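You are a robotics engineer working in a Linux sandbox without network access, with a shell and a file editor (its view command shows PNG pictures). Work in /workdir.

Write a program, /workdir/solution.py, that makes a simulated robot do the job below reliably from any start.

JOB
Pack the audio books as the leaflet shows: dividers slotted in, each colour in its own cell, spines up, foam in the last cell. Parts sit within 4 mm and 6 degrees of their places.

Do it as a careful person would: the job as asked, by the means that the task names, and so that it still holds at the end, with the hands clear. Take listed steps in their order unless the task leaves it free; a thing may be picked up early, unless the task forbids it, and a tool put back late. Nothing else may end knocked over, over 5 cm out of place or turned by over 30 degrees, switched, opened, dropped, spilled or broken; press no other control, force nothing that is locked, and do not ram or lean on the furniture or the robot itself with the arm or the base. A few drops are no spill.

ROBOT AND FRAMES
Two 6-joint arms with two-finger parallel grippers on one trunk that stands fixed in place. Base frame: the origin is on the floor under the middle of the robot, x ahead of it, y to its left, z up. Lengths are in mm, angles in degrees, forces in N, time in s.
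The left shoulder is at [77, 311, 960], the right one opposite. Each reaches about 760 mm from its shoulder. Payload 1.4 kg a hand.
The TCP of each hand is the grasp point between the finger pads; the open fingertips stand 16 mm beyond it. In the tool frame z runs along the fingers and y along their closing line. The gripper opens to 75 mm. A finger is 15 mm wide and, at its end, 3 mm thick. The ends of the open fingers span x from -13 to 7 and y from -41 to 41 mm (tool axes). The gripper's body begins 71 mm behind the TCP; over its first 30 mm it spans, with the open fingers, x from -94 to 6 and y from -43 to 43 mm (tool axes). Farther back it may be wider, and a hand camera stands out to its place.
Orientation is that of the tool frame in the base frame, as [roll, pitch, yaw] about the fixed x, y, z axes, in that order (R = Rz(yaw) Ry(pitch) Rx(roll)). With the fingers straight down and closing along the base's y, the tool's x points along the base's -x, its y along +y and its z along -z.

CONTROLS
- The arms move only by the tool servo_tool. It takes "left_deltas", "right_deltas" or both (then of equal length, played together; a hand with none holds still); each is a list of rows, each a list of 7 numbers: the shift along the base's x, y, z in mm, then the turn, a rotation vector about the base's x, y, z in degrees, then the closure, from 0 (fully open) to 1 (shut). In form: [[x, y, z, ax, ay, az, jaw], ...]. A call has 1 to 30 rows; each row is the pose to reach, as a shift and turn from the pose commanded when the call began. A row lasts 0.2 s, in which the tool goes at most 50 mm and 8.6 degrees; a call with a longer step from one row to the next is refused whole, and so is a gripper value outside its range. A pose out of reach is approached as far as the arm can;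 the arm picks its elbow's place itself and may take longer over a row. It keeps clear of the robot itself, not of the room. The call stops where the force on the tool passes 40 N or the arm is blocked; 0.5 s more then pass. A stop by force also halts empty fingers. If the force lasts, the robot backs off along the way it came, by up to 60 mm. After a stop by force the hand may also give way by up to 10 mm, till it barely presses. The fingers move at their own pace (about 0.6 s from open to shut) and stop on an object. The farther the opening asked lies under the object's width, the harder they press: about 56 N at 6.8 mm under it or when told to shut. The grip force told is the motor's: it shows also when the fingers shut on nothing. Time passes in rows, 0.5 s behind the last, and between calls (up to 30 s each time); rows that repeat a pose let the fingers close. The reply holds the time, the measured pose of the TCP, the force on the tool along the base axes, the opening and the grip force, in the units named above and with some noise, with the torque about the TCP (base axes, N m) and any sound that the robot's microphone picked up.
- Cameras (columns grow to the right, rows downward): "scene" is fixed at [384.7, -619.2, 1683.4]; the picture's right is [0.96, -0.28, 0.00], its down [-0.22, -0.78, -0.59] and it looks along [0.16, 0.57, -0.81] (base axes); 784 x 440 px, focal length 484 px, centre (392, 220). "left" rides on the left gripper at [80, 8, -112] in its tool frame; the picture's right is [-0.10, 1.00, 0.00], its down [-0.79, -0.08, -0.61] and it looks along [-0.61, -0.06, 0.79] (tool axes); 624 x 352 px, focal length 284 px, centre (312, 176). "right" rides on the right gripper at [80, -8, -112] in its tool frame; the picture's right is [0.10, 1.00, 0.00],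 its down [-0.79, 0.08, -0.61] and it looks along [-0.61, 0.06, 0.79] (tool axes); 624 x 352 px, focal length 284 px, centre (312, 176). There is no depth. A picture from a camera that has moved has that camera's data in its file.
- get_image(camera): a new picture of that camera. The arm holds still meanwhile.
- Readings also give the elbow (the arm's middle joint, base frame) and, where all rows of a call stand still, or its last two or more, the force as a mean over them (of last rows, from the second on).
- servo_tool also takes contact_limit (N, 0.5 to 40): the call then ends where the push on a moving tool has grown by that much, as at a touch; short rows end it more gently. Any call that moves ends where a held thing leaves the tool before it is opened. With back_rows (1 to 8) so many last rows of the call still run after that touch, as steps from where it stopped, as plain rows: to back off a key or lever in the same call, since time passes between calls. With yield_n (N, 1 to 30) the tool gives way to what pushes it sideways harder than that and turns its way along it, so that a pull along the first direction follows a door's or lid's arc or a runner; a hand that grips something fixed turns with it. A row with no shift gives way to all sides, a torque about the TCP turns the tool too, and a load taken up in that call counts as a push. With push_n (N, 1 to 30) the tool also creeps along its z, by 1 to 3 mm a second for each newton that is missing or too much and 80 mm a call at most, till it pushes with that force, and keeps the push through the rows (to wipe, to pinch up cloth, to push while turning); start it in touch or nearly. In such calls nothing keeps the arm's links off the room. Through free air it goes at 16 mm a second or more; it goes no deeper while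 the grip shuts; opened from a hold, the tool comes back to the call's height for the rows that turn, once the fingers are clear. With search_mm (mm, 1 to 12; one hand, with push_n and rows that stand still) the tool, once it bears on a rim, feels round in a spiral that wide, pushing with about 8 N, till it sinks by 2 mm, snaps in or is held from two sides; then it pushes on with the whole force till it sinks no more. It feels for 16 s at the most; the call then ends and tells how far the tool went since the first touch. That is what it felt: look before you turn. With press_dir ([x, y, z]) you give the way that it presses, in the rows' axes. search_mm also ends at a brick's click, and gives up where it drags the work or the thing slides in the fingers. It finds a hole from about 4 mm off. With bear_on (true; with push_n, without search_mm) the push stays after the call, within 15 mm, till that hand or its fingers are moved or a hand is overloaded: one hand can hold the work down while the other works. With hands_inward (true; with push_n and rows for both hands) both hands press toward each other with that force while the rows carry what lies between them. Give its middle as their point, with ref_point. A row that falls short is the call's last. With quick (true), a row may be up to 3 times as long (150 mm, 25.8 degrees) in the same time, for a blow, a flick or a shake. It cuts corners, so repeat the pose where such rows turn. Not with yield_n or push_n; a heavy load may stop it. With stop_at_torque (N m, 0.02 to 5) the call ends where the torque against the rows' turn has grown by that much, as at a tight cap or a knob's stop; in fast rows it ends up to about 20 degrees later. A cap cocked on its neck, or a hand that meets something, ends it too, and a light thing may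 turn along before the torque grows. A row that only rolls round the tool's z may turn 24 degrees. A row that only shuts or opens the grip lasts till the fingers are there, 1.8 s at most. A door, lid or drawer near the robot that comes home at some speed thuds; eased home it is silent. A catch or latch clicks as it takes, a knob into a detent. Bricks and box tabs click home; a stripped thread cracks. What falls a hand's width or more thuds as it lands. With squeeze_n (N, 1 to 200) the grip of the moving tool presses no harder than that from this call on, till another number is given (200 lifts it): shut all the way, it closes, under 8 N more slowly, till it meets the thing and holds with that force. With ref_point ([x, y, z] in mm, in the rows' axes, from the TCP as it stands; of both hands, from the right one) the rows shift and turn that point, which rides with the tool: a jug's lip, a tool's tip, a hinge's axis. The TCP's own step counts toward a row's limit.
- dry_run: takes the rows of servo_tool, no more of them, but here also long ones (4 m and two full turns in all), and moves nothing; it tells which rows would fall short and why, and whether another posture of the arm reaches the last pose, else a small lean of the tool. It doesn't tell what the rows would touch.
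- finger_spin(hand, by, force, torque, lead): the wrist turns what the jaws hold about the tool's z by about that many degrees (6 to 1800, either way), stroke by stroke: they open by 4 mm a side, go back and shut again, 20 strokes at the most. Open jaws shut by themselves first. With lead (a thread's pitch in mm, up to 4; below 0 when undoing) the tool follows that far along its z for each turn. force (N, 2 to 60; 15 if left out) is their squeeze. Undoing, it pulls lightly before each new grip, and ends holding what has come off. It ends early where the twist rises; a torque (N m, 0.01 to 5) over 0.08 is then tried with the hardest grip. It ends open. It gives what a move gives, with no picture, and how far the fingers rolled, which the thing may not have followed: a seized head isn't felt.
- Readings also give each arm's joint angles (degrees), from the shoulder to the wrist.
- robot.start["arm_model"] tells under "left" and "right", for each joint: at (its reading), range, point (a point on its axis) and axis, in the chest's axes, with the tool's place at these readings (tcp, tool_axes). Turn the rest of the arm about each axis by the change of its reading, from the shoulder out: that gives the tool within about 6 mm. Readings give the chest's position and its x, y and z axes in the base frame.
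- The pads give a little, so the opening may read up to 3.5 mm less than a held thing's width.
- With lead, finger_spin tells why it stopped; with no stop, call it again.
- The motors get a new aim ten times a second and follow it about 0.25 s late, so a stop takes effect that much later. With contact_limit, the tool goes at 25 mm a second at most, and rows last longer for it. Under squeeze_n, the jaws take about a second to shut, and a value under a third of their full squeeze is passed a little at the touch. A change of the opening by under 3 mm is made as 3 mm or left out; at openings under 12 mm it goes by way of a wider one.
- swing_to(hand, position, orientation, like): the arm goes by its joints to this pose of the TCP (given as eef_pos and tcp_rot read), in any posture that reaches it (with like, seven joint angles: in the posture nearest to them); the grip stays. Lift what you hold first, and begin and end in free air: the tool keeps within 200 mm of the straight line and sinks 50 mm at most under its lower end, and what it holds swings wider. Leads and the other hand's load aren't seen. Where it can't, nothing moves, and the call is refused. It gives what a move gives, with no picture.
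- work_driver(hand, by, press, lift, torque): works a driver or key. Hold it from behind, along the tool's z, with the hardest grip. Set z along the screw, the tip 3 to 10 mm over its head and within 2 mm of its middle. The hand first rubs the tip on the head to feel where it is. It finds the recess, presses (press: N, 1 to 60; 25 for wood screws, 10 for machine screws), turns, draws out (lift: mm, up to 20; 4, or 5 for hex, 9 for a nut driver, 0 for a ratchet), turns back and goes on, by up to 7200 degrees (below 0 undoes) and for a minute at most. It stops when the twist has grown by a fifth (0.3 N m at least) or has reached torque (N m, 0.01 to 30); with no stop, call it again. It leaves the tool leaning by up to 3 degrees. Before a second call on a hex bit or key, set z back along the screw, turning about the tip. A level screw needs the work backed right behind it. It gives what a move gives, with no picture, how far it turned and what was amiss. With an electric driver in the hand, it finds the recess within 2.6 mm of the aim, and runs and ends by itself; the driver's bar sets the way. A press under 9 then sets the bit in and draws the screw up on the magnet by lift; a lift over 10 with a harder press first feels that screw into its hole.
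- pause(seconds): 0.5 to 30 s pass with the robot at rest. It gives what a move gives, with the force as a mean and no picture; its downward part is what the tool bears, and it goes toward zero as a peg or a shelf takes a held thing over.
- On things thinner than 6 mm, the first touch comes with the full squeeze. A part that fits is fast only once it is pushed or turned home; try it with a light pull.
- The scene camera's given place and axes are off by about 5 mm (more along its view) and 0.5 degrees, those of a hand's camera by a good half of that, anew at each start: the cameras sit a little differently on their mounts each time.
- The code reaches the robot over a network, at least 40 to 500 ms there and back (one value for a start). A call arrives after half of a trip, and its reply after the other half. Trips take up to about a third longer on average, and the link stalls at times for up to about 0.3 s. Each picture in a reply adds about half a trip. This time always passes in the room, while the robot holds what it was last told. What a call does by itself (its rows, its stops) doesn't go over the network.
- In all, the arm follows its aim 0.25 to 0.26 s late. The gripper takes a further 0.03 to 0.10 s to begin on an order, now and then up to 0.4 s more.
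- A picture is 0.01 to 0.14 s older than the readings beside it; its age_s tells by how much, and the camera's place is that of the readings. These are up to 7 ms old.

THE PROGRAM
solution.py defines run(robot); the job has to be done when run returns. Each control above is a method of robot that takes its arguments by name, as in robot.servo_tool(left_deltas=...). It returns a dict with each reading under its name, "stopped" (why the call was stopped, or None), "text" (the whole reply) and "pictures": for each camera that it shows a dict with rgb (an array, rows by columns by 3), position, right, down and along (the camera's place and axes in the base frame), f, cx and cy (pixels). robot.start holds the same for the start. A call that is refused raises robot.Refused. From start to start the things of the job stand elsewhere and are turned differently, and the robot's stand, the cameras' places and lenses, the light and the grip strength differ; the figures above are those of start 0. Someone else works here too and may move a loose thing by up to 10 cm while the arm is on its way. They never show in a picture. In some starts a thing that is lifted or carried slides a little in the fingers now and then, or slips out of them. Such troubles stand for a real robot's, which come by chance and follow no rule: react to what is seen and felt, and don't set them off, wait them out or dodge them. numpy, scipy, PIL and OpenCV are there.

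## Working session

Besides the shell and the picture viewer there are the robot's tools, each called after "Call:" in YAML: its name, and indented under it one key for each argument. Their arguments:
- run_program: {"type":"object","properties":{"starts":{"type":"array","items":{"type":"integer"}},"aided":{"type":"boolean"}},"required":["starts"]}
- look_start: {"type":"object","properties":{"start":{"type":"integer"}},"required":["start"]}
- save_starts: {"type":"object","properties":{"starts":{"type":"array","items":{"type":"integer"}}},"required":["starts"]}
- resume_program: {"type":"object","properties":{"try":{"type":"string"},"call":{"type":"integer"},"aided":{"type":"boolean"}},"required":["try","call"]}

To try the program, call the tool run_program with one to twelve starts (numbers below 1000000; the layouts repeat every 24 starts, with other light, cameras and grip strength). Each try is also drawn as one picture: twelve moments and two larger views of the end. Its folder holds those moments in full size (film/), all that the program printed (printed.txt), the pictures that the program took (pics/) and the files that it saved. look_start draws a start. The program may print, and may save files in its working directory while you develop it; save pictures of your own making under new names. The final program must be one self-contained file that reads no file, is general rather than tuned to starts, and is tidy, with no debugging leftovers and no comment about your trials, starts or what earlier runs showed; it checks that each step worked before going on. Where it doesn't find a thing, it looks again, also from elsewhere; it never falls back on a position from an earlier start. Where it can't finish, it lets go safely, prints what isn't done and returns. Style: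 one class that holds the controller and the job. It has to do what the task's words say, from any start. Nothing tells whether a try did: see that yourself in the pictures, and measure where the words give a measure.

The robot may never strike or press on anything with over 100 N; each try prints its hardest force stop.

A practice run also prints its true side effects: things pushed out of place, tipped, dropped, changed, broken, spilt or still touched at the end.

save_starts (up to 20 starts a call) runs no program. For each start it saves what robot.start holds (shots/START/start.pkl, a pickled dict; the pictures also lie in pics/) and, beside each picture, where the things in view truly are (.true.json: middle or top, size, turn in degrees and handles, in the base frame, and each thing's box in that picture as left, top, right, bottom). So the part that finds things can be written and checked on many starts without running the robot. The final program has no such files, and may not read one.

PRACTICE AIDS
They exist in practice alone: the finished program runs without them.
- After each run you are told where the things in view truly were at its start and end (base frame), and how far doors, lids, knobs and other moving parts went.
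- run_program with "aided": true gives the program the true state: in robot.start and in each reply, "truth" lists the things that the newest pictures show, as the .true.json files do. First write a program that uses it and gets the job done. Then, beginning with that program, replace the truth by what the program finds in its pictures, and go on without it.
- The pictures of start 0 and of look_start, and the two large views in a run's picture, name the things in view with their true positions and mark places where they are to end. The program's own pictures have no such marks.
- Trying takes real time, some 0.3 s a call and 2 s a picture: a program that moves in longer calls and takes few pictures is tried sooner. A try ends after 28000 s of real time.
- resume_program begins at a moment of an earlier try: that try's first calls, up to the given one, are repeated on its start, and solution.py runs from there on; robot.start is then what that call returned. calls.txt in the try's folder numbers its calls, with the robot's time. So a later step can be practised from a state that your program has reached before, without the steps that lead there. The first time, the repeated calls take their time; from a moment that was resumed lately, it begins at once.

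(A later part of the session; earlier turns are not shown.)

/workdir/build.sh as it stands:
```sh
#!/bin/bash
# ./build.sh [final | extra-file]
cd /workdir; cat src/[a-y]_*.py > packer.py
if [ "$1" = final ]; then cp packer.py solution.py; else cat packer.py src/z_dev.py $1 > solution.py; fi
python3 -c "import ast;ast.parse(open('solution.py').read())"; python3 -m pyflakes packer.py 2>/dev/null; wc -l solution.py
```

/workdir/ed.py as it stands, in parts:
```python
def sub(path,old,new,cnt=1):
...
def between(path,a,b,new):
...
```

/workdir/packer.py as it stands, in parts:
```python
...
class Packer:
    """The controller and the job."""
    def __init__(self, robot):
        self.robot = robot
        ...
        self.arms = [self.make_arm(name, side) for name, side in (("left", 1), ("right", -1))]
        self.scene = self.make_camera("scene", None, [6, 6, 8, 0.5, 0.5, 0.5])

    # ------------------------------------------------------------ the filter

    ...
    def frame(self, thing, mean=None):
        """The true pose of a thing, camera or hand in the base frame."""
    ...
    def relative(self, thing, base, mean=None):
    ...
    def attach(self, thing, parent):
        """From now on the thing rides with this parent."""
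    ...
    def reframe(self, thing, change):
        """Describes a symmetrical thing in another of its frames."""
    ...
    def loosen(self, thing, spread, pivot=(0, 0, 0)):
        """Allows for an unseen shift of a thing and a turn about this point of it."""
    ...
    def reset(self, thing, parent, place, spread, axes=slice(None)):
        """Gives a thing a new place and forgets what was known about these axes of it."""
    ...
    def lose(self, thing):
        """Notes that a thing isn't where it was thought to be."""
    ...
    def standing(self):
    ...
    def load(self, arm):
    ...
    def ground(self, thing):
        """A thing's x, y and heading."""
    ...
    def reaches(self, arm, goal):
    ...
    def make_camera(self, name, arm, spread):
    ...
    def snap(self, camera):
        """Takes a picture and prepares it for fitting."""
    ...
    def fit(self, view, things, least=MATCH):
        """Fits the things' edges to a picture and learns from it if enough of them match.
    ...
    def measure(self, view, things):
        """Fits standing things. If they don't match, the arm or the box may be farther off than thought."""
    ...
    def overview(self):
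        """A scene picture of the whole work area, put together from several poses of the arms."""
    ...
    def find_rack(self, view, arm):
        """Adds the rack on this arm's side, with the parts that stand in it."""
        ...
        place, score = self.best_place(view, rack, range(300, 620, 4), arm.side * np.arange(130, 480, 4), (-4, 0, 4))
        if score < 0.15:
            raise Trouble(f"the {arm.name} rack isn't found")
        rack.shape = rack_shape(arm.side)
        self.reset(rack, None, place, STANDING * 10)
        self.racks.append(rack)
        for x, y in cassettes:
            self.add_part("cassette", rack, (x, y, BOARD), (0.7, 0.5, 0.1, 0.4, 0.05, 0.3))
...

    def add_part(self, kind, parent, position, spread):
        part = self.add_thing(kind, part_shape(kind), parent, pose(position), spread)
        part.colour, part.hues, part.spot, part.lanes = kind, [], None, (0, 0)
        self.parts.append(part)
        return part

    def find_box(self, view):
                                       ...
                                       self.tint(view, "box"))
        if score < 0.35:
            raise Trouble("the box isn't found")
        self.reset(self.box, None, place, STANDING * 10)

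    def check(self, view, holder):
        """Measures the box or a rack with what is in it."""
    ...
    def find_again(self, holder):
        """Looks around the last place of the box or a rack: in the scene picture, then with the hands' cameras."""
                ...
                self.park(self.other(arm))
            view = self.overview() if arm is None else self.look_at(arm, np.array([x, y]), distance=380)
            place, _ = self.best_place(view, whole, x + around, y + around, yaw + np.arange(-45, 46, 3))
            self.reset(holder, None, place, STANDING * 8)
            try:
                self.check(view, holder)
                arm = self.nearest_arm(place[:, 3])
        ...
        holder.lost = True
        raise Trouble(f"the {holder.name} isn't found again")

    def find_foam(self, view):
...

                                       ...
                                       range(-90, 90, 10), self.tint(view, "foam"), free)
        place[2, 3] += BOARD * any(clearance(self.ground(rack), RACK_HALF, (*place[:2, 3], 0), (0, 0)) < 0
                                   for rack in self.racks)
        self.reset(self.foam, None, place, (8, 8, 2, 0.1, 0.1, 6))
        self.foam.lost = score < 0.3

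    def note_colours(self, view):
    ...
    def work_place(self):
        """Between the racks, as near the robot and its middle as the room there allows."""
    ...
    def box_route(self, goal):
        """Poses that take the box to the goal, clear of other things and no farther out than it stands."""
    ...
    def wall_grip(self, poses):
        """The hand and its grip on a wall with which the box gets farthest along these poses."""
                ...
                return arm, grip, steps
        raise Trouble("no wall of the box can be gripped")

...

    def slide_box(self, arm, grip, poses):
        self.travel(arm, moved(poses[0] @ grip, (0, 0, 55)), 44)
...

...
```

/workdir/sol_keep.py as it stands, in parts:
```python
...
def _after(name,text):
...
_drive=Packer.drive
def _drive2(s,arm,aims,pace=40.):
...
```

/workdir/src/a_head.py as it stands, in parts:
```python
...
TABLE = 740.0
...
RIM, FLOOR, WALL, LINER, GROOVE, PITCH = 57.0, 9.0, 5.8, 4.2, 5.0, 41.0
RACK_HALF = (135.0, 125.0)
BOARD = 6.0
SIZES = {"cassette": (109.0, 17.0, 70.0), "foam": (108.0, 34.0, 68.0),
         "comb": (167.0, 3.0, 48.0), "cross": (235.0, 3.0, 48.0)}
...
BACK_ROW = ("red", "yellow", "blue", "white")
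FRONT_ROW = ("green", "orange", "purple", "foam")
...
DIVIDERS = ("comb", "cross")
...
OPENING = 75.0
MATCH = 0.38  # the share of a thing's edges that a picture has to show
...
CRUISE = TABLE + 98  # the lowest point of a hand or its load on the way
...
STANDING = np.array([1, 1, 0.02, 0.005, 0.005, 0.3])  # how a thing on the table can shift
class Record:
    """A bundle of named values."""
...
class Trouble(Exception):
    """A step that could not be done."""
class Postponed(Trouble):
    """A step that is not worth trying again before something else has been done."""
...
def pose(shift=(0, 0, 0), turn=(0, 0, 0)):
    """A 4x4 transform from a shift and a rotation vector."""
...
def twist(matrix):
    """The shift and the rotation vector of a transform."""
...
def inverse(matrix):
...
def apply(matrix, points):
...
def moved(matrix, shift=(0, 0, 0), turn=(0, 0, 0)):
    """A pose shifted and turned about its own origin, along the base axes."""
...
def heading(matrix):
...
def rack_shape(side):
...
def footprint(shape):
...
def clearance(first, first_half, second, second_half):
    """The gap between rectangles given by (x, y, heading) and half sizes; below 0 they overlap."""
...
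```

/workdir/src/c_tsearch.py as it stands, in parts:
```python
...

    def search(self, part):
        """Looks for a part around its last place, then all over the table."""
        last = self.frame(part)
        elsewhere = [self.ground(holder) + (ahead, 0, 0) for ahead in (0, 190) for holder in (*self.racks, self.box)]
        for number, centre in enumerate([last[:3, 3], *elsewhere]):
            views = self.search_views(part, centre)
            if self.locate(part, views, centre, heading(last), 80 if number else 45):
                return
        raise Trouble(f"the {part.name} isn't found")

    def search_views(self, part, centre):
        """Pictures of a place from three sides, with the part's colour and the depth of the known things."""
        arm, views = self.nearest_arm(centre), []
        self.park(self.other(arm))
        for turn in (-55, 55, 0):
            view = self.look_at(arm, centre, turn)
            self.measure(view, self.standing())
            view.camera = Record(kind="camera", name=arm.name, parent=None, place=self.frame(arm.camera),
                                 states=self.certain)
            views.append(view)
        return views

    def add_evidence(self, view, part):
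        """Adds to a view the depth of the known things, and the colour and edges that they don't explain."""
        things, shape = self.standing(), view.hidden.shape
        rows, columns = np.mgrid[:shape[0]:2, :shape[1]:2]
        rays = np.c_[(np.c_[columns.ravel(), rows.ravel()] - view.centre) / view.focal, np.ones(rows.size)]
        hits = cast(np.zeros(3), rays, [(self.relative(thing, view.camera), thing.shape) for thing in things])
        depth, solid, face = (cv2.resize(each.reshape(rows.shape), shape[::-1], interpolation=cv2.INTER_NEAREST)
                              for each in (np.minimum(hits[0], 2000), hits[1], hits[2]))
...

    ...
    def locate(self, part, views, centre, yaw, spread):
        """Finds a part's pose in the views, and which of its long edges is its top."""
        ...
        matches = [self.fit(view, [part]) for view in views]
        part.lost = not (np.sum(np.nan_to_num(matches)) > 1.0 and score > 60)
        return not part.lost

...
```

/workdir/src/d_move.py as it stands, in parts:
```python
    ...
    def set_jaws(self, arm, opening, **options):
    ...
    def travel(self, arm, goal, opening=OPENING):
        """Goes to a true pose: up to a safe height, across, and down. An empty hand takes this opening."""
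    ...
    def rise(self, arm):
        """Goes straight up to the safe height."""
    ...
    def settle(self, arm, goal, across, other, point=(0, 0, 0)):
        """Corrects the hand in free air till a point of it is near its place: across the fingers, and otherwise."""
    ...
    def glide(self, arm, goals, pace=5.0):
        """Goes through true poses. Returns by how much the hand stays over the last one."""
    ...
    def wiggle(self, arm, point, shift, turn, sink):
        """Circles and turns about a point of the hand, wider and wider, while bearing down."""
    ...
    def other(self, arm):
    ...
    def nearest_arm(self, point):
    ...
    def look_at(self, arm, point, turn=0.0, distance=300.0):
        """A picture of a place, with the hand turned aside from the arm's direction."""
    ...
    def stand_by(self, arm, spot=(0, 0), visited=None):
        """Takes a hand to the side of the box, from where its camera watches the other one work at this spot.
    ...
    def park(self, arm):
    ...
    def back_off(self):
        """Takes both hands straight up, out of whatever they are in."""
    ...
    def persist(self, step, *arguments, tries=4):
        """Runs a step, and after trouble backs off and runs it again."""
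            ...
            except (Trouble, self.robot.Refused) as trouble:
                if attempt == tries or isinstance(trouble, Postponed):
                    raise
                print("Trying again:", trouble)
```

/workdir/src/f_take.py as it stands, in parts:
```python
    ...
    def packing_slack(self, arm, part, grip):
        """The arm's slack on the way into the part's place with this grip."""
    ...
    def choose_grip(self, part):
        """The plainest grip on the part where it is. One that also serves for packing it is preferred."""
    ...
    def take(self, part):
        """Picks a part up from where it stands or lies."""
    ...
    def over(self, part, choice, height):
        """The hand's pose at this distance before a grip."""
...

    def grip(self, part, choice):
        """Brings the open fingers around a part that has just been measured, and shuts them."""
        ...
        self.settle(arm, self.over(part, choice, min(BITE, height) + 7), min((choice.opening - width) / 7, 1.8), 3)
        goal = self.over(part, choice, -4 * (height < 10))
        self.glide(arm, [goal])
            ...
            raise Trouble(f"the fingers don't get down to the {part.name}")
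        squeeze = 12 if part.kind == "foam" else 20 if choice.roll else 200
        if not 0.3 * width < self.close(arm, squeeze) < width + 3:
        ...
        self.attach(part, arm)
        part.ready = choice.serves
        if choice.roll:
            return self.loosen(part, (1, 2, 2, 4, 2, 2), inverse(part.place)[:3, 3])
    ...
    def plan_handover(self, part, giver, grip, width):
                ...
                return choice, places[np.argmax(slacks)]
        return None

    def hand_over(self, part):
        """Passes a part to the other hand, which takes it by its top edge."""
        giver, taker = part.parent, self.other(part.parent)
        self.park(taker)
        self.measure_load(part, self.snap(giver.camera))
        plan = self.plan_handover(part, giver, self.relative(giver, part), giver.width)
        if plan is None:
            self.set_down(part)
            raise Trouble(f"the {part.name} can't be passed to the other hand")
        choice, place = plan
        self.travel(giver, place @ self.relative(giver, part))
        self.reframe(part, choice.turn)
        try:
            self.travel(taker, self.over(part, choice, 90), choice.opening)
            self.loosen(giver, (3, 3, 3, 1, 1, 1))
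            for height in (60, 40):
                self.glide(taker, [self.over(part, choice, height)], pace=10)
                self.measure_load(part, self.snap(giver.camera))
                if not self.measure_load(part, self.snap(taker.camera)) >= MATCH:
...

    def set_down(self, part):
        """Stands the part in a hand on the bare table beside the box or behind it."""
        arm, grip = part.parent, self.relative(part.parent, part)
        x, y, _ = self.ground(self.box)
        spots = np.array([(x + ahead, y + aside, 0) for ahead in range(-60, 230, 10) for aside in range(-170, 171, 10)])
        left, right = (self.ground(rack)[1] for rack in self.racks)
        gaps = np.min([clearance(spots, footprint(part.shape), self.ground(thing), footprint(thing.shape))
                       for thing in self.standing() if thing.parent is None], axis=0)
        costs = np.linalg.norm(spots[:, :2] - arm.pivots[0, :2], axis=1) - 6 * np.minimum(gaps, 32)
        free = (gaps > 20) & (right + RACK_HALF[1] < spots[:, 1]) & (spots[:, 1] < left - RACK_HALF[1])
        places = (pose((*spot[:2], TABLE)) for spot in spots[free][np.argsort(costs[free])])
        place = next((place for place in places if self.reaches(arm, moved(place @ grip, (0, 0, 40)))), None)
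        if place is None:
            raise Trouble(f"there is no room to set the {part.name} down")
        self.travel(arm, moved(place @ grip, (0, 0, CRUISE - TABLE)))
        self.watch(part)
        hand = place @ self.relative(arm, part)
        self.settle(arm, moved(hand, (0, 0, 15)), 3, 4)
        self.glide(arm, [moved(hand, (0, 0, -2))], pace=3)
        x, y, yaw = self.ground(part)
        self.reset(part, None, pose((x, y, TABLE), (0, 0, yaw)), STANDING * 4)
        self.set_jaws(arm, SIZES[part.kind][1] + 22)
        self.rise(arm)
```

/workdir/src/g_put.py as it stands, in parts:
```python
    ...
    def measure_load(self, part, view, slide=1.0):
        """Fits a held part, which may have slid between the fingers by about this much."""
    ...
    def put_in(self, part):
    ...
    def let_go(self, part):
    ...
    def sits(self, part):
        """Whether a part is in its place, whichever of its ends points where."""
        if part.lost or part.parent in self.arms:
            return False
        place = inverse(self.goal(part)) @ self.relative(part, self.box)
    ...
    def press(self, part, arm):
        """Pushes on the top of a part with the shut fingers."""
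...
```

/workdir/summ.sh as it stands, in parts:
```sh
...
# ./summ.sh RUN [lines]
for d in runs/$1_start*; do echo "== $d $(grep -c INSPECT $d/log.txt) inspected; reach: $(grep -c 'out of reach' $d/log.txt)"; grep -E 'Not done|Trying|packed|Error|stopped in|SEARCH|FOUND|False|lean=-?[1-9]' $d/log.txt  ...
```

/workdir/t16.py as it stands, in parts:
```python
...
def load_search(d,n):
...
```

```bash
cd /workdir && cat src/h_job.py src/z_dev.py; cat ex5.py; cat ed.py
```

```text
    # ------------------------------------------------------------ the job

    def packing_order(self):
        """The parts in the leaflet's order, each with its spot in the box.

        The first cassette of a pair is set against one side of its cell to leave room for the second.
        """
        crosses = sorted((part for part in self.parts if part.kind == "cross"),
                         key=lambda part: -self.ground(part)[1])
        order = [part for part in self.parts if part.kind == "comb"] + crosses
        for part, y in zip(order, (0, PITCH, 0, -PITCH)):
            part.spot = np.array([0, y])
        way = -self.label_side
        for row, x in ((BACK_ROW, 58), (FRONT_ROW, -58)):
            for colour, y in zip(row, PITCH * np.array([1.5, 0.5, -0.5, -1.5])):
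                pair = [part for part in self.parts if part.colour == colour]
                plans = ((-10.3, 5, 5), (8.5, 1.7, -1.5)) if len(pair) == 2 else ((0, 0, 0),)
                for part, (aside, *lanes) in zip(pair, plans):
                    part.spot, part.lanes = way * np.array([x, y + aside]), way * np.array(lanes)
                order += pair
        return order

    def pack(self, part):
        """Takes a part from wherever it is to its place, and checks that it sits there."""
        for rack in self.racks:
            if rack.lost:
                self.find_again(rack)
        if self.box.lost:
            self.bring_box()
        if part.lost:
            self.search(part)
        if self.sits(part):
            self.attach(part, self.box)
            return
        for _ in range(2):
            if part.parent not in self.arms:
                self.take(part)
        if part.parent not in self.arms:
            raise Trouble(f"no grip on the {part.name} serves for packing it")
        arm = part.parent
        self.put_in(part)
        self.let_go(part)
        if not (part.lost or self.sits(part)):
            self.press(part, arm)
        if not self.sits(part):
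            self.lose(part)
            raise Trouble(f"the {part.name} doesn't sit in its place")

    def run(self):
        try:
            self.survey()
            self.persist(self.read_label, tries=6)
            for part in self.packing_order():
                self.persist(self.pack, part, tries=10)
            print("The box is packed.")
        except Trouble as trouble:
            print("Not done:", trouble)
        for arm in self.arms:
            self.park(arm)


def run(robot):
    Packer(robot).run()


# ---- dev hooks
import pickle,sys,types,time,os,traceback,gzip
np.set_printoptions(precision=1,suppress=True,linewidth=200)
_m=types.ModuleType('packer_rec');sys.modules['packer_rec']=_m;_m.Record=Record;Record.__module__='packer_rec'
_n=[0,0,0];_snap=Packer.snap;_fit=Packer.fit;_refine=Packer.refine;_last=[]
def _snap2(self,camera):
    v=_snap(self,camera);_n[0]+=1;v.id=_n[0];return v
def _refine2(self,*a):
    r=_refine(self,*a);_last.append(r);return r
def _save(view):
    if not hasattr(view,'saved'):
        view.saved=1;cv2.imwrite(f'view{view.id:03d}.png',np.dstack([view.rgb[...,::-1].astype(np.uint8),255-view.hidden.astype(np.uint8)]))
    return Record(**{k_:v for k_,v in view.__dict__.items() if k_ in('camera','focal','centre','id','eye')})
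def _st(self): return {k_:v for k_,v in self.__dict__.items() if k_!='robot'}
def _fit2(self,view,things,*a,**k):
    _n[1]+=1
    with gzip.open(f'fit{_n[1]:03d}.pkl','wb',1) as f: pickle.dump((_st(self),_save(view),things,a,k),f)
    _last.clear();m=_fit(self,view,things,*a,**k);r=max(_last,key=lambda r:r.score) if _last else None
    print(f'      fit {_n[1]} view {view.id} {view.camera.name} {things[0].kind}x{len(things)} m={m:.2f}',f'z={np.linalg.norm(r.guess):.1f}' if hasattr(r,'guess') else '')
    return m
Packer.snap=_snap2;Packer.fit=_fit2;Packer.refine=_refine2
def _after(name,text):
    old=getattr(Packer,name)
    def new(self,*a,**k):
        r=old(self,*a,**k);t=text(self,r,*a,**k)
        if t: print(t)
        return r
    setattr(Packer,name,new)
def _held(s,arm):
    p=s.load(arm)
    if p is None or p is s.box: return ''
    h=SIZES[p.kind][0]/2;return ' '.join(map(str,apply(s.relative(p,s.box),[(-h,0,0),(h,0,0)])))
_after('watch',lambda s,r,p,**k:f'   seen {_held(s,p.parent)} in hand {twist(s.relative(p.parent,p))} #{s.robot.n}')
for _w in('settle','wiggle','glide','shift'): _after(_w,lambda s,r,arm,*a,_w=_w,**k:_held(s,arm) and f'   {_w} {_held(s,arm)} #{s.robot.n}')
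_after('inspect',lambda s,r,p,arm:f'INSPECT {p.name} m={p.match:.2f} {twist(inverse(s.goal(p,arm))@s.relative(p,s.box))} {s.sits(p)} #{s.robot.n}')
_after('choose_grip',lambda s,r,p:f'GRIP {p.name} '+(f'{r.arm.name} along={r.along} tilt={r.tilt} lean={r.lean} serves={r.serves} cost={r.cost:.0f} #{s.robot.n}' if r else 'none'))
_after('close',lambda s,r,arm,*a:f'   closed {r}')
_after('come_over',lambda s,r,arm,p,g,o:f'   over m={p.match:.2f} {twist(inverse(g)@s.relative(arm,p))}')
_after('wall_grip',lambda s,r,poses:f'WALL {r[0].name} {twist(r[1])} {r[2]}/{len(poses)} from {s.ground(s.box)} #{s.robot.n}')
_after('read_label',lambda s,r:f'LABEL {s.label_side} box {s.ground(s.box)} #{s.robot.n}')
_after('survey',lambda s,r:f'SURVEY box {s.ground(s.box)} foam {s.ground(s.foam)} {s.foam.match:.2f} '+' '.join(p.colour[:3] for p in s.parts))
_after('best_place',lambda s,r,v,t,*a,**k:f'   place {t.kind} {r[0][:2,3]} {heading(r[0]):.0f} {r[1]:.2f}')
_after('locate',lambda s,r,p,*a:f'FOUND {r} {p.name} {twist(s.frame(p))} m={p.match:.2f}')
_drive=Packer.drive
def _drive2(s,arm,aims,pace=40.):
    r=_drive(s,arm,aims,pace)
    if sys._getframe(1).f_code.co_name=='settle': print('      try',twist(inverse(aims[-1])@arm.reading),arm.trim)
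    return r
Packer.drive=_drive2
def _dump(s,r,part,centre):
    _n[2]+=1
    with gzip.open(f'search{_n[2]:02d}.pkl','wb',1) as f: pickle.dump((_st(s),[_save(v) for v in r],part,centre,s.robot.truth),f)
    return f'SEARCH {_n[2]} {part.name} {centre}'
_after('search_views',_dump)
class _Tap:
    def __init__(s,r): s.r=r;s.start=r.start;s.Refused=r.Refused;s.n=0;s.truth=None
    def __getattr__(s,name):
        def call(**k):
            rep=getattr(s.r,name)(**k);s.n+=1;s.truth=rep.get('truth',s.truth)
            if name=='servo_tool':
                odd=[l for l in rep['text'].split('\n') if not l.startswith(('clock','left_','right_','chest','stops so far')) and 'allow a turn' not in l]
                if odd or rep['stopped']: print('   !! call',s.n,rep['clock'],' | '.join(odd)[:170],[rep[a+'_eef_pos'] for a in('left','right') if a+'_deltas' in k])
            return rep
        return call
def _main(P): P.run()
#EXTRA
def run(robot):
    with open('log.txt','w',buffering=1) as f:
        old=sys.stdout;sys.stdout=f
        try: _main(Packer(_Tap(robot)))
        except Exception: traceback.print_exc(file=f)
        finally: sys.stdout=old
def _main(P):
    rng=np.random.default_rng(int(abs(P.robot.start['left_eef_pos'][2])*10))
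    P.survey();P.persist(P.read_label,tries=6);order=P.packing_order()
    dropdiv=rng.uniform()<2
    for k,part in enumerate(order):
        try:
            if k<4 and k%2 or k>=4 and k%3!=1 or k==18:
                c=P.choose_grip(part)
                if c is None or part.lost: continue
                arm=c.arm;P.reframe(part,c.turn);P.stand_by(P.other(arm),part.spot);P.come_over(arm,part,c.grip,c.opening);P.grip_faces(arm,part,c)
                h=rng.uniform(25,90);P.shift(arm,(0,0,h),12);P.shift(arm,(rng.normal()*8,rng.normal()*7,0))
                P.lose(part);P.set_jaws(arm,SIZES[part.kind][1]+25);print('DROP',part.name,round(h));P.rise(arm)
                centre=P.frame(part)[:3,3];yaw=heading(P.frame(part))
                t=time.process_time();P.locate(part,P.search_views(part,centre),centre,yaw,45);print('time',time.process_time()-t)
            else: P.persist(P.pack,part,tries=2)
        except Trouble as t:
            print('TROUBLE',t);P.back_off()
            for arm in P.arms:
                if P.load(arm): P.lose(P.load(arm));P.set_jaws(arm,75)
def sub(path,old,new,cnt=1):
    s=open(path).read();assert old in s,(path,old[:60]);open(path,'w').write(s.replace(old,new,cnt))
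def between(path,a,b,new):
    s=open(path).read();i=s.index(a);j=s.index(b,i) if b else len(s);open(path,'w').write(s[:i]+new+s[j:])
A,B,C,S,D,E,F,G,H,Z=['src/'+n+'.py' for n in'a_head b_core c_survey c_tsearch d_move e_box f_take g_put h_job z_dev'.split()]
```

```bash
cd /workdir && cat > /tmp/e1.py <<'EOF'
from ed import *
# ---- grip: tidy
between(F,"        goal = self.over(part, choice, -4 * (height < 10))","        squeeze = 12 if",'''        self.glide(arm, [self.over(part, choice, -4 * (height < 10))])
        if self.shortfall(part, choice) > 7:
            self.wiggle(arm, np.zeros(3), 3, 0, 8)
        if self.shortfall(part, choice) > 8:
            raise Trouble(f"the fingers don't get down to the {part.name}")
''')
sub(F,'''    def grip(self, part, choice):''','''    def shortfall(self, part, choice):
        return (inverse(choice.side) @ self.relative(choice.arm, part) - choice.hand)[2, 3]

    def grip(self, part, choice):''')
sub(F,"        part.ready = choice.serves\n","        part.grip = choice\n")
between(F,"    def set_down(self, part):",None,'''    def set_down(self, part):
        """Puts a held part on the bare table beside the box or behind it, the way up that it was gripped."""
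        arm, (length, width, _) = part.parent, part.grip.size
        x, y, _ = self.ground(self.box)
        spots = np.array([(x + ahead, y + aside, 0) for ahead in range(-60, 230, 10) for aside in range(-170, 171, 10)])
        left, right = (self.ground(rack)[1] for rack in self.racks)
        gaps = np.min([clearance(spots, (length / 2, width / 2), self.ground(thing), footprint(thing.shape))
                       for thing in self.standing() if thing.parent is None], axis=0)
        costs = np.linalg.norm(spots[:, :2] - arm.pivots[0, :2], axis=1) - 6 * np.minimum(gaps, 32)
        free = (gaps > 20) & (right + RACK_HALF[1] < spots[:, 1]) & (spots[:, 1] < left - RACK_HALF[1])
        for spot in spots[free][np.argsort(costs[free])]:
            place = pose((*spot[:2], TABLE)) @ inverse(part.grip.side)
            if self.reaches(arm, moved(place @ self.relative(arm, part), (0, 0, 40))):
                break
        else:
            raise Trouble(f"there is no room to set the {part.name} down")
        self.stand_by(self.other(arm), visited=spot)
        self.travel(arm, moved(place @ self.relative(arm, part), (0, 0, CRUISE - TABLE)))
        self.measure_load(part, self.snap(arm.camera), slide=2.0)
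        hand = place @ self.relative(arm, part)
        self.settle(arm, moved(hand, (0, 0, 15)), 3, 4)
        self.glide(arm, [moved(hand, (0, 0, -2))], pace=3)
        self.reset(part, None, place, (3, 3, 1, 1, 0.3, 1))
        self.set_jaws(arm, min(width + 22, OPENING))
        self.rise(arm)

    def fetch(self, part):
        """Gets a part into a hand, in a grip that serves for packing it."""
        for _ in range(4):
            if part.parent not in self.arms:
                self.take(part)
            arm = part.parent
            if part.grip.serves and self.packing_slack(arm, part, self.relative(arm, part)) > -6:
                return
            if part.grip.roll or part.kind in DIVIDERS:
                self.hand_over(part)
            else:
                self.set_down(part)
        raise Trouble(f"no grip on the {part.name} serves for packing it")
''')
# ---- survey
sub(C,"part.colour, part.hues, part.spot, part.lanes = kind, [], None, (0, 0)","part.colour, part.hues, part.grip, part.cell, part.spot, part.lanes = kind, [], None, None, None, (0, 0)")
sub(C,'''        if score < 0.15:
            raise Trouble(f"the {arm.name} rack isn't found")
        rack.shape = rack_shape(arm.side)
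        self.reset(rack, None, place, STANDING * 10)
''','''        self.reset(rack, None, place, STANDING * 10)
        rack.shape, rack.name, rack.lost = rack_shape(arm.side), arm.name + " rack", score < 0.15
''')
sub(C,'''        if score < 0.35:
            raise Trouble("the box isn't found")
        self.reset(self.box, None, place, STANDING * 10)
''','''        self.reset(self.box, None, place, STANDING * 10)
        self.box.lost = score < 0.35
''')
sub(C,'''        raise Trouble(f"the {holder.name} isn't found again")
''','''        raise Trouble(f"the {holder.name} isn't found")

    def find_holders(self):
        for holder in (*self.racks, self.box):
            if holder.lost:
                self.find_again(holder)

    def holder_under(self, place):
        """The rack or box over which a pose lies, if any."""
        return next((holder for holder in (*self.racks, self.box)
                     if clearance(self.ground(holder), footprint(holder.shape), (*place[:2, 3], 0), (0, 0)) < 0), None)
''')
sub(C,'''        place[2, 3] += BOARD * any(clearance(self.ground(rack), RACK_HALF, (*place[:2, 3], 0), (0, 0)) < 0
                                   for rack in self.racks)
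        self.reset(self.foam, None, place, (8, 8, 2, 0.1, 0.1, 6))
        self.foam.lost = score < 0.3
''','''        rack = self.holder_under(place)
        self.reset(self.foam, None, moved(place, (0, 0, BOARD * bool(rack))), (8, 8, 2, 0.1, 0.1, 6))
        self.attach(self.foam, rack)
        if score < 0.3:
            self.lose(self.foam)
''')
sub(C,'''        view = self.overview()
        for arm in self.arms:
            self.find_rack(view, arm)
        self.find_box(view)
''','''        self.mean, self.covariance = (each.copy() for each in self.prior)
        self.things, self.parts, self.racks = [], [], []
        view = self.overview()
        for arm in self.arms:
            self.find_rack(view, arm)
        self.find_box(view)
        self.find_holders()
''')
sub(B,'''        self.scene = self.make_camera("scene", None, [6, 6, 8, 0.5, 0.5, 0.5])
''','''        self.scene = self.make_camera("scene", None, [6, 6, 8, 0.5, 0.5, 0.5])
        self.prior = self.mean.copy(), self.covariance.copy()
''')
# ---- search
between(S,"    def search(self, part):","    def add_evidence",'''    def search(self, part):
        """Looks for a part around its last place, then all over the table."""
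        last = self.frame(part)
        elsewhere = [self.ground(holder) + (ahead, 0, 0) for ahead in (0, 190) for holder in (*self.racks, self.box)]
        for number, centre in enumerate([last[:3, 3], last[:3, 3], *elsewhere]):
            if self.locate(part, self.search_views(part, centre), centre, heading(last), 85 if number else 45):
                return self.attach(part, self.holder_under(self.frame(part)))
        self.reset(part, None, last, np.zeros(6))
        part.lost = True
        raise Postponed(f"the {part.name} isn't found")

    def search_views(self, part, centre):
        """Pictures of a place from three sides, in which the known things are recognised."""
        arm, views = self.nearest_arm(centre), []
        self.park(self.other(arm))
        for turn in np.array([-55, 55, 0, -30, 30]) + self.random.uniform(-8, 8, 5):
            view = self.look_at(arm, centre, turn)
            if not self.measure(view, self.standing()) < MATCH - 0.05:
                view.camera = Record(kind="camera", name=arm.name, parent=None, place=self.frame(arm.camera),
                                     states=self.certain)
                views.append(view)
            if len(views) == 3:
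                return views
        for holder in (*self.racks, self.box):
            if holder.match < MATCH:
                self.lose(holder)
        raise Trouble(f"the things around the {part.name} aren't where they were")

''')
sub(S,"> 1.0 and score > 60)","> 1.15 and score > 110)")
# ---- box
between(E,"        raise Trouble(\"no wall of the box can be gripped\")","    def slide_box",'''        return None

    def bring_box(self, leeway):
        """Slides the box to the work place, with as many grips as that takes and as its walls allow."""
        for _ in range(6):
            self.find_holders()
            if abs(self.ground(self.box)[2]) > 90 and self.label_side is None:
                self.reframe(self.box, pose(turn=(0, 0, 180)))
            goal = self.work_place()
            if np.all(np.abs(self.ground(self.box) - goal) < leeway):
                return
            poses = self.box_route(goal)
            choice = self.wall_grip(poses)
            if choice is None:
                return
            arm, grip, steps = choice
            self.park(self.other(arm))
            self.slide_box(arm, grip, poses[:steps])

''')
sub(E,"        self.bring_box()\n","        self.bring_box(leeway=(9, 9, 3))\n")
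sub(G,'''        if part.lost or part.parent in self.arms:
            return False''','''        if part.lost or part.spot is None or part.parent in self.arms:
            return False''')
open(H,'w').write('''
    # ------------------------------------------------------------ the job

    def stages(self):
        """Gives each part its place in the box, and returns the leaflet's steps as lists of parts."""
        comb = [part for part in self.parts if part.kind == "comb"]
        crosses = sorted((part for part in self.parts if part.kind == "cross"), key=lambda part: -self.ground(part)[1])
        for part, y in zip(comb + crosses, (0, PITCH, 0, -PITCH)):
            part.cell = np.array([0, y])
        contents = []
        for row, x in ((BACK_ROW, 58), (FRONT_ROW, -58)):
            for colour, y in zip(row, PITCH * np.array([1.5, 0.5, -0.5, -1.5])):
                for part in self.parts:
                    if part.colour == colour:
                        part.cell = -self.label_side * np.array([x, y])
                        contents.append(part)
        return comb, crosses, contents[:-1], contents[-1:]

    def choose_spot(self, part):
        """The first cassette of a pair is set against one side of its cell, to leave room for the second."""
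        plan = np.zeros(3)
        if part.kind == "cassette":
            plan = self.label_side * np.array([10.3, -5, -5])
            for mate in self.parts:
                if mate is not part and mate.colour == part.colour and self.sits(mate):
                    plan = np.sign(part.cell[1] - mate.spot[1]) * np.array([8.5, 1.7, -1.5])
        part.spot, part.lanes = part.cell + (0, plan[0]), plan[1:]

    def pack(self, part):
        """Takes a part from wherever it is to its place, and checks that it sits there."""
        self.bring_box(leeway=(30, 35, 10))
        self.choose_spot(part)
        if part.lost:
            self.search(part)
        if self.sits(part):
            return
        self.fetch(part)
        arm = part.parent
        self.put_in(part)
        self.let_go(part)
        if not (part.lost or self.sits(part)):
            self.press(part, arm)
        if not self.sits(part):
            self.lose(part)
            raise Trouble(f"the {part.name} doesn't sit in its place")

    def pack_stage(self, parts):
        """Packs these parts. One that fails waits till the others are out of its way."""
        for _ in range(3):
            for part in parts:
                try:
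                    if not self.sits(part):
                        self.persist(self.pack, part, tries=8)
                except Trouble as trouble:
                    print("Left for later:", trouble)
                    self.persist(self.empty_hands)
        if not all(map(self.sits, parts)):
            raise Trouble("a step of the leaflet can't be finished")

    def check_contents(self):
        """Looks at the packed box from two sides. What isn't seen in its place is lost."""
        self.find_holders()
        parts = [part for part in self.parts if part.kind not in DIVIDERS]
        matches = np.zeros(len(parts))
        for arm in self.arms:
            self.park(self.other(arm))
            view = self.look_at(arm, self.ground(self.box), distance=270)
            self.check(view, self.box)
            for number, part in enumerate(parts):
                self.loosen(part, (0.5, 0.5, 2, 1, 1, 0.2))
                matches[number] = np.fmax(matches[number], self.fit(view, [part]))
        for part, match in zip(parts, matches):
            if match < 0.3 or not self.sits(part):
                self.lose(part)

    def empty_hands(self):
        self.back_off()
        for arm in self.arms:
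            if self.load(arm):
                self.find_holders()
                self.set_down(self.load(arm))

    def run(self):
        try:
            self.persist(self.survey)
            self.persist(self.read_label, tries=6)
            stages = self.stages()
            for parts in stages:
                self.pack_stage(parts)
            self.persist(self.check_contents)
            for parts in stages:
                self.pack_stage(parts)
        except Trouble as trouble:
            print("Stopping:", trouble)
        try:
            self.persist(self.empty_hands)
            for arm in self.arms:
                self.persist(self.park, arm)
        except Trouble as trouble:
            print("The hands aren't clear:", trouble)
        missing = [part.name for part in self.parts if not self.sits(part)]
        if missing or not self.parts:
            print("Not packed:", ", ".join(missing) or "everything")
        else:
            print("The box is packed.")


def run(robot):
    Packer(robot).run()
''')
sub(D,'''                if attempt == tries or isinstance(trouble, Postponed):
                    raise
''','''                if attempt == tries or isinstance(trouble, Postponed):
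                    raise Trouble(str(trouble)) from None
''')
# ---- dev hooks
between(Z,"_after('choose_grip'","_after('close'",'''def _opt(r): return f'{r.arm.name} at={r.hand[:3,3]} tilt={np.degrees(np.arcsin(r.hand[0,2])):.0f} lean={r.lean} roll={r.roll} open={r.opening:.0f} serves={r.serves} cost={r.cost:.0f}'
_after('choose_grip',lambda s,r,p:f'GRIP {p.name} '+(f'{_opt(r)} #{s.robot.n}' if r else 'none'))
_after('hand_over',lambda s,r,p:f'HANDOVER {p.name} {_opt(p.grip)} #{s.robot.n}')
_after('set_down',lambda s,r,p:f'SETDOWN {p.name} {twist(s.frame(p))} #{s.robot.n}')
_after('check_contents',lambda s,r:'FINAL '+' | '.join(f'{p.colour[:3]} {p.match:.2f} {int(p.lost)} {twist(inverse(s.goal(p))@s.relative(p,s.box))[:3]}' for p in s.parts))
''')
between(Z,"_after('come_over'","_after('wall_grip'","")
sub(Z,"f'WALL {r[0].name}","'WALL none' if r is None else f'WALL {r[0].name}")
sub(Z,"def _drive2(s,arm,aims,pace=40.):\n    r=_drive(s,arm,aims,pace)","def _drive2(s,arm,aims,pace=40.,rest=1):\n    r=_drive(s,arm,aims,pace,rest)")
EOF
python3 /tmp/e1.py && sed -i 's/Not done|Trying/Not packed|Stopping|Left for|HANDOVER|SETDOWN|Trying/' summ.sh && ./build.sh && tail -c 300 src/c_tsearch.py | od -c | tail -3; head -3 src/d_move.py; tail -3 src/f_take.py; head -3 src/g_put.py
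```

```text
2033 solution.py
0000420   t   s   )       *       (   p   a   r   t   .   k   i   n   d
0000440       !   =       "   f   o   a   m   "   )  \n
0000454
    # ------------------------------------------------------------ moving

    PLAY = np.array([0.2, 0.86, 0.47, 0.36, 0.35, 0.28])  # how far a moving joint trails its command
            else:
                self.set_down(part)
        raise Trouble(f"no grip on the {part.name} serves for packing it")
    # ------------------------------------------------------------ putting parts in

    def goal(self, part, arm=None):
```

```bash
cd /workdir && sed -i '1i\\' src/g_put.py && ./build.sh && cat t16.py t17.py; ls runs/015_start2 | head -30; cat vis.py
```

```text
2034 solution.py
from rep import *
def load_search(d,n):
    st,views,part,centre,truth=pickle.load(gzip.open(f'{d}/search{n:02d}.pkl'));P=Packer.__new__(Packer);P.__dict__.update(st)
    if not hasattr(P,'certain'): P.certain=P.add_states(np.zeros(6))
    for v in views:
        im=cv2.imread(f'{d}/view{v.id:03d}.png',-1);v.rgb=im[...,2::-1].astype(np.float32);v.hidden=im[...,3]<255;prepared(v)
        if hasattr(v,'eye'): v.camera=Record(kind='camera',name='x',parent=None,place=inverse(v.eye),states=P.certain)
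    return P,views,part,centre,truth
def show(P,v,part,tint=False):
    size=np.array(SIZES[part.kind]);c=project(v,apply(P.relative(part,v.camera),(0,0,size[2]/2)))
    im=cv2.resize(v.rgb.astype(np.uint8)[...,::-1],None,fx=2,fy=2,interpolation=cv2.INTER_CUBIC)
    if tint: im=cv2.resize(np.dstack([np.clip(v.tint*(v.depth>0)*170+85,0,255).astype(np.uint8)]*3),None,fx=2,fy=2)
    C=corners(part.shape);px=(project(v,apply(P.relative(part,v.camera),C))+.5)*2
    for a in range(8):
        for b in range(a):
            if np.sum(C[a]!=C[b])==1: cv2.line(im,tuple(px[a].astype(int)),tuple(px[b].astype(int)),(0,0,255) if min(C[a,2],C[b,2])>1 else (0,255,255),2)
    x=int(np.clip(c[0]*2-220,0,im.shape[1]-440));y=int(np.clip(c[1]*2-200,0,im.shape[0]-400))
    return cv2.resize(im[y:y+400,x:x+440],(198,180),interpolation=cv2.INTER_AREA)
if __name__=='__main__':
    rows=[]
    for spec in sys.argv[2:]:
        d,ns=spec.split(':');d='runs/'+d
        for n in (map(int,ns.split(',')) if ns else range(1,len(glob.glob(d+'/search*'))+1)):
            P,views,part,centre,truth=load_search(d,n);t=time.time();part.lost=True
            ok=P.locate(part,views,centre,heading(P.frame(part)),45);M=P.frame(part);size=np.array(SIZES[part.kind]);mid=M@pose((0,0,size[2]/2))
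            flip=mid@pose(turn=(180,0,0))@pose((0,0,-size[2]/2))
            print(d[5:],n,part.name[:6],ok,np.round(mid[:3,3]),'up %.2f'%M[2,2],'score %.0f'%P.pose_scores(views,size,mid[None],True)[0],np.array([P.fit(v,[part],9) for v in views]),'marks %.2f %.2f'%(P.marks_seen(part,views,M),P.marks_seen(part,views,flip)),'%.1fs'%(time.time()-t))
            r=np.hstack([show(P,v,part) for v in views]+[show(P,views[2],part,True)]);cv2.putText(r,f'{d[-2:]}:{n}',(2,14),0,.5,(255,255,255),2);rows.append(r)
    if len(rows)%2: rows.append(rows[0]*0)
    cv2.imwrite(sys.argv[1],np.vstack([np.hstack(rows[i:i+2]) for i in range(0,len(rows),2)]))
from t16 import *
from multiprocessing import Pool
def one(a):
    d,n=a;P,views,part,centre,truth=load_search(d,n);t=time.time();part.lost=True
    if os.environ.get('NEG'):
        centre=centre+np.array([0,(-1 if centre[1]>0 else 1)*150,0])*0
        yaw=heading(P.frame(part));ok=P.locate(part,views,centre,yaw,45)
        q=P.add_part(part.kind,None,(0,0,0),np.zeros(6));q.colour=part.colour;q.name='NEG'+part.name;q.lost=True;part.lost=False;part=q
        ok=P.locate(part,views,centre,yaw,80)
    else: ok=P.locate(part,views,centre,heading(P.frame(part)),45)
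    M=P.frame(part);size=np.array(SIZES[part.kind]);mid=M@pose((0,0,size[2]/2))
    flip=mid@pose(turn=(180,0,0))@pose((0,0,-size[2]/2))
    s=f"{d[5:8]}_{d[14:]:2} {n:2} {part.name[:6]:6} {ok!s:5} {np.round(mid[:3,3])} up {M[2,2]:.2f} sc {P.pose_scores(views,size,mid[None],True)[0]:.0f} {np.round([P.fit(v,[part],9) for v in views],2)} mk {P.marks_seen(part,views,M):.1f} {P.marks_seen(part,views,flip):.1f} {time.time()-t:.0f}s"
    r=np.hstack([show(P,v,part) for v in views][:3]+[show(P,views[-1],part,True)]);cv2.putText(r,f'{d[-2:]}:{n}',(2,14),0,.5,(255,255,255),2)
    return s,r
if __name__=='__main__':
    jobs=[]
    for spec in sys.argv[2:]:
        d,ns=spec.split(':');d='runs/'+d
        jobs+=[(d,n) for n in (map(int,ns.split(',')) if ns else range(1,len(glob.glob(d+'/search*'))+1))]
    out=Pool(2).map(one,jobs,1);rows=[r for s,r in out];print('\n'.join(s for s,r in out))
    if len(rows)%2: rows.append(rows[0]*0)
    cv2.imwrite(sys.argv[1],np.vstack([np.hstack(rows[i:i+2]) for i in range(0,len(rows),2)]))
calls.txt
film
film.png
fit001.pkl
fit002.pkl
fit003.pkl
fit004.pkl
fit005.pkl
fit006.pkl
fit007.pkl
fit008.pkl
fit009.pkl
fit010.pkl
fit011.pkl
fit012.pkl
fit013.pkl
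fit014.pkl
fit015.pkl
fit016.pkl
fit017.pkl
fit018.pkl
fit019.pkl
fit020.pkl
fit021.pkl
fit022.pkl
fit023.pkl
fit024.pkl
fit025.pkl
fit026.pkl
fit027.pkl
import numpy as np, cv2, pickle, itertools
from scipy.spatial.transform import Rotation as Rot
from scipy.ndimage import map_coordinates
from types import SimpleNamespace as NS
def pose(p=(0,0,0),rv=(0,0,0)):
    T=np.eye(4);T[:3,:3]=Rot.from_rotvec(rv,degrees=True).as_matrix();T[:3,3]=p;return T
def inv(T):
    I=np.eye(4);I[:3,:3]=T[:3,:3].T;I[:3,3]=-I[:3,:3]@T[:3,3];return I
def app(T,X): return np.asarray(X,float)@T[:3,:3].T+T[:3,3]
def twist(T): return np.r_[T[:3,3],Rot.from_matrix(T[:3,:3]).as_rotvec(degrees=True)]
def ptw(v): return pose(v[:3],v[3:])
def view(pic,width=None):
    T=np.eye(4);u,_,vt=np.linalg.svd(np.array([pic['right'],pic['down'],pic['along']]).T);T[:3,:3]=u@vt;T[:3,3]=pic['position']
    return NS(T=T,f=pic['f'],c=np.array([pic['cx'],pic['cy']])-0.5,rgb=pic['rgb'],img=pic['rgb'].astype(np.float32),mask=np.zeros(pic['rgb'].shape[:2],np.uint8))
def project(v,X):
    Y=app(inv(v.T),X);return v.f*Y[...,:2]/np.maximum(Y[...,2:],1e-3)+v.c,Y[...,2]
def rays(v,uv): return np.c_[(uv-v.c)/v.f,np.ones(len(uv))]@v.T[:3,:3].T
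def block(x,y,z): return np.array([sorted(x),sorted(y),sorted(z)],float).T
def box_blocks(L=124,W=90.3,H=54,t=5.9,fl=7.5,lt=4.5,lh=54,g=2.5,pitch=41,z0=0):
    B=[block((-L,L),(-W,W),(z0,fl))]
    for s in(-1,1):
        B+=[block((-L,L),(s*(W-t),s*W),(z0,H)),block((s*(L-t),s*L),(-W,W),(z0,H))]
        for a,b in((g,L-t-lt),(-g,-(L-t-lt))): B.append(block((a,b),(s*(W-t-lt),s*(W-t)),(fl,lh)))
        ys=[-(W-t-lt),-pitch-g,-pitch+g,-g,g,pitch-g,pitch+g,W-t-lt]
        for i in range(4): B.append(block((s*(L-t-lt),s*(L-t)),ys[2*i:2*i+2],(fl,lh)))
    return np.array(B)
def cast(o,d,bodies):
    depth=np.full(len(d),np.inf);who=np.full(len(d),-1);face=np.zeros(len(d),int)
    for k,b in enumerate(bodies):
        Ti=inv(b.T);oo=app(Ti,o);dd=d@Ti[:3,:3].T;dd=1/np.where(np.abs(dd)<1e-9,1e-9,dd)
        t0=(b.blocks[None,:,0]-oo)*dd[:,None];t1=(b.blocks[None,:,1]-oo)*dd[:,None]
        near=np.minimum(t0,t1);tn=near.max(2);tf=np.maximum(t0,t1).min(2)
        tn=np.where((tn<tf)&(tn>0),tn,np.inf);j=tn.argmin(1);i=np.arange(len(d));t=tn[i,j];hit=t<depth
        depth[hit]=t[hit];who[hit]=k;face[hit]=near[i,j].argmax(1)[hit]
    return depth,who,face
def edges_of(blocks):
    E=[]
    for b in blocks:
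        for a in range(3):
            for i,j in itertools.product((0,1),(0,1)):
                p=b[0].copy();p[(a+1)%3]=b[i,(a+1)%3];p[(a+2)%3]=b[j,(a+2)%3];q=p.copy();q[a]=b[1,a];E.append((p,q))
    return np.array(E)
def samples(v,b,bodies,step=3.):
    E=edges_of(b.blocks);n=np.maximum(1,np.linalg.norm(E[:,1]-E[:,0],axis=1)//step).astype(int)
    e=np.repeat(np.arange(len(E)),n);fr=(np.concatenate([np.arange(k) for k in n])+0.5)/n[e]
    D=E[e,1]-E[e,0];X=E[e,0]+fr[:,None]*D;D/=np.linalg.norm(D,axis=1)[:,None]
    uv,z=project(v,app(b.T,X));t=project(v,app(b.T,X+D*0.1))[0]-uv;tl=np.linalg.norm(t,axis=1)
    h,w=v.mask.shape
    ok=(z>20)&(uv>3).all(1)&(uv<[w-4,h-4]).all(1)&(tl>0.1*0.25*v.f/z)
    ok[ok]=v.mask[uv[ok,1].round().astype(int),uv[ok,0].round().astype(int)]==0
    X,D,uv,z,t,e,fr=X[ok],D[ok],uv[ok],z[ok],t[ok]/tl[ok,None],e[ok],fr[ok];nr=np.c_[-t[:,1],t[:,0]]
    o=v.T[:3,3];k=[i for i,x in enumerate(bodies) if x is b][0]
    da,wa,fa=cast(o,rays(v,uv-0.02*nr),bodies);db,wb,fb=cast(o,rays(v,uv+0.02*nr),bodies)
    ona=(np.abs(da-z)<0.5)&(wa==k);onb=(np.abs(db-z)<0.5)&(wb==k)
    ok=(ona|onb)&(np.minimum(da,db)>z-0.5)&~(ona&onb&(fa==fb))
    return NS(fr=fr[ok],X=X[ok],D=D[ok],uv=uv[ok],n=nr[ok],e=e[ok],wa=wa[ok],wb=wb[ok],fa=fa[ok],fb=fb[ok],ona=ona[ok],onb=onb[ok],z=z[ok],k=k)
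def profile(img,uv,n,offs):
    t=np.c_[n[:,1],-n[:,0]];acc=0
    for k in(-1.5,-.5,.5,1.5):
        P=(uv+k*t)[:,None]+offs[None,:,None]*n[:,None]
        acc=acc+cv2.remap(img,P[...,0].astype(np.float32),P[...,1].astype(np.float32),cv2.INTER_CUBIC,borderMode=cv2.BORDER_REPLICATE)
    return acc/4
def hand_mask(v,side,width):
    sg=1 if side=='left' else -1
    M=np.eye(4);u,_,vt=np.linalg.svd(np.array([[-.1*sg,1,0],[-.79,-.08*sg,-.61],[-.61,-.06*sg,.79]]).T);M[:3,:3]=u@vt;M[:3,3]=[80,8*sg,-112]
    c=NS(T=M,f=v.f,c=v.c);m=np.zeros_like(v.mask)
    for s in(-1,1):
        w=width/2
        P=[(x,s*(w+y),z) for x,y,z in[(7,0,16),(-13,0,16),(7,3,16),(-13,3,16),(7,0,-71),(7,25,-71),(-94,0,-71),(-94,25,-71),(7,25,-60),(7,25,-90)]]
        cv2.fillConvexPoly(m,cv2.convexHull(project(c,np.array(P,float))[0].round().astype(np.int32)),1)
    P=[(x,y,z) for x in(7,-94) for y in(-45,45) for z in(-68,-110)]
    cv2.fillConvexPoly(m,cv2.convexHull(project(c,np.array(P,float))[0].round().astype(np.int32)),1)
    v.mask=cv2.dilate(m,np.ones((17,17),np.uint8));return m
def draw(v,S,sc=3,col=(0,0,255),im=None):
    if im is None: im=cv2.resize(v.rgb[...,::-1],None,fx=sc,fy=sc,interpolation=cv2.INTER_CUBIC)
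    for p in S: cv2.circle(im,tuple(((p+0.5)*sc*4-2).round().astype(int)),4,col,-1,cv2.LINE_AA,2)
    return im
```

```bash
cd /workdir && export OMP_NUM_THREADS=1 OPENBLAS_NUM_THREADS=1 && cat > t18.py <<'EOF'
from t16 import *
from multiprocessing import Pool
def opt(r): return f'{r.arm.name} at={np.round(r.hand[:3,3])} tilt={np.degrees(np.arcsin(r.hand[0,2])):.0f} lean={r.lean} roll={r.roll} open={r.opening:.0f} serves={r.serves} cost={r.cost:.0f}' if r else 'NONE'
def one(a):
    d,n=a;f=f'/tmp/loc_{d[5:]}_{n}.pkl'
    if os.path.exists(f): P,part=pickle.load(open(f,'rb'))
    else:
        P,views,part,centre,truth=load_search(d,n);part.lost=True
        P.locate(part,views,centre,heading(P.frame(part)),45);pickle.dump((P,part),open(f,'wb'))
    t=time.time();c=P.choose_grip(part);M=P.frame(part)
    return f'{d[14:]}:{n} {part.name[:6]} {np.round(apply(M,(0,0,SIZES[part.kind][2]/2)))} up={M[2,2]:.2f} pitch={np.degrees(np.arcsin(M[2,0])):.0f} yaw={heading(M):.0f} {opt(c)} {time.time()-t:.1f}s'
if __name__=='__main__':
    jobs=[]
    for spec in sys.argv[1:]:
        d,ns=spec.split(':');d='runs/'+d
        jobs+=[(d,n) for n in (map(int,ns.split(',')) if ns else range(1,len(glob.glob(d+'/search*'))+1))]
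    print('\n'.join(Pool(2).map(one,jobs,1)))
EOF
time python3 t18.py 015_start2: 015_start5: 015_start13: 015_start20:
```

```text
multiprocessing.pool.RemoteTraceback: 
"""
Traceback (most recent call last):
  File "/workdir/t18.py", line 9, in one
    P.locate(part,views,centre,heading(P.frame(part)),45);pickle.dump((P,part),open(f,'wb'))
                                                          ~~~~~~~~~~~^^^^^^^^^^^^^^^^^^^^^^^
_pickle.PicklingError: Can't pickle <class 'Packer'>: attribute lookup Packer on builtins failed
"""

The above exception was the direct cause of the following exception:

Traceback (most recent call last):
  File "/workdir/t18.py", line 17, in <module>
    print('\n'.join(Pool(2).map(one,jobs,1)))
                    ~~~~~~~~~~~^^^^^^^^^^^^
_pickle.PicklingError: Can't pickle <class 'Packer'>: attribute lookup Packer on builtins failed

real	1m41.951s
user	3m13.178s
sys	0m6.317s
```

```bash
cd /workdir && export OMP_NUM_THREADS=1 OPENBLAS_NUM_THREADS=1 && rm -f /tmp/loc_* && sed -i "s/P,part=pickle.load(open(f,'rb'))/st,part=pickle.load(open(f,'rb'));P=Packer.__new__(Packer);P.__dict__.update(st)/; s/pickle.dump((P,part)/pickle.dump((P.__dict__,part)/" t18.py && time python3 t18.py 015_start2: 015_start5: 015_start13: 015_start20:
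```

```text
multiprocessing.pool.RemoteTraceback: 
"""
Traceback (most recent call last):
  File "/workdir/t18.py", line 9, in one
    P.locate(part,views,centre,heading(P.frame(part)),45);pickle.dump((P.__dict__,part),open(f,'wb'))
                                                          ~~~~~~~~~~~^^^^^^^^^^^^^^^^^^^^^^^^^^^^^^^^
_pickle.PicklingError: Can't pickle <class 'Record'>: attribute lookup Record on builtins failed
"""

The above exception was the direct cause of the following exception:

Traceback (most recent call last):
  File "/workdir/t18.py", line 17, in <module>
    print('\n'.join(Pool(2).map(one,jobs,1)))
                    ~~~~~~~~~~~^^^^^^^^^^^^
_pickle.PicklingError: Can't pickle <class 'Record'>: attribute lookup Record on builtins failed

real	1m38.241s
user	3m3.993s
sys	0m6.051s
```

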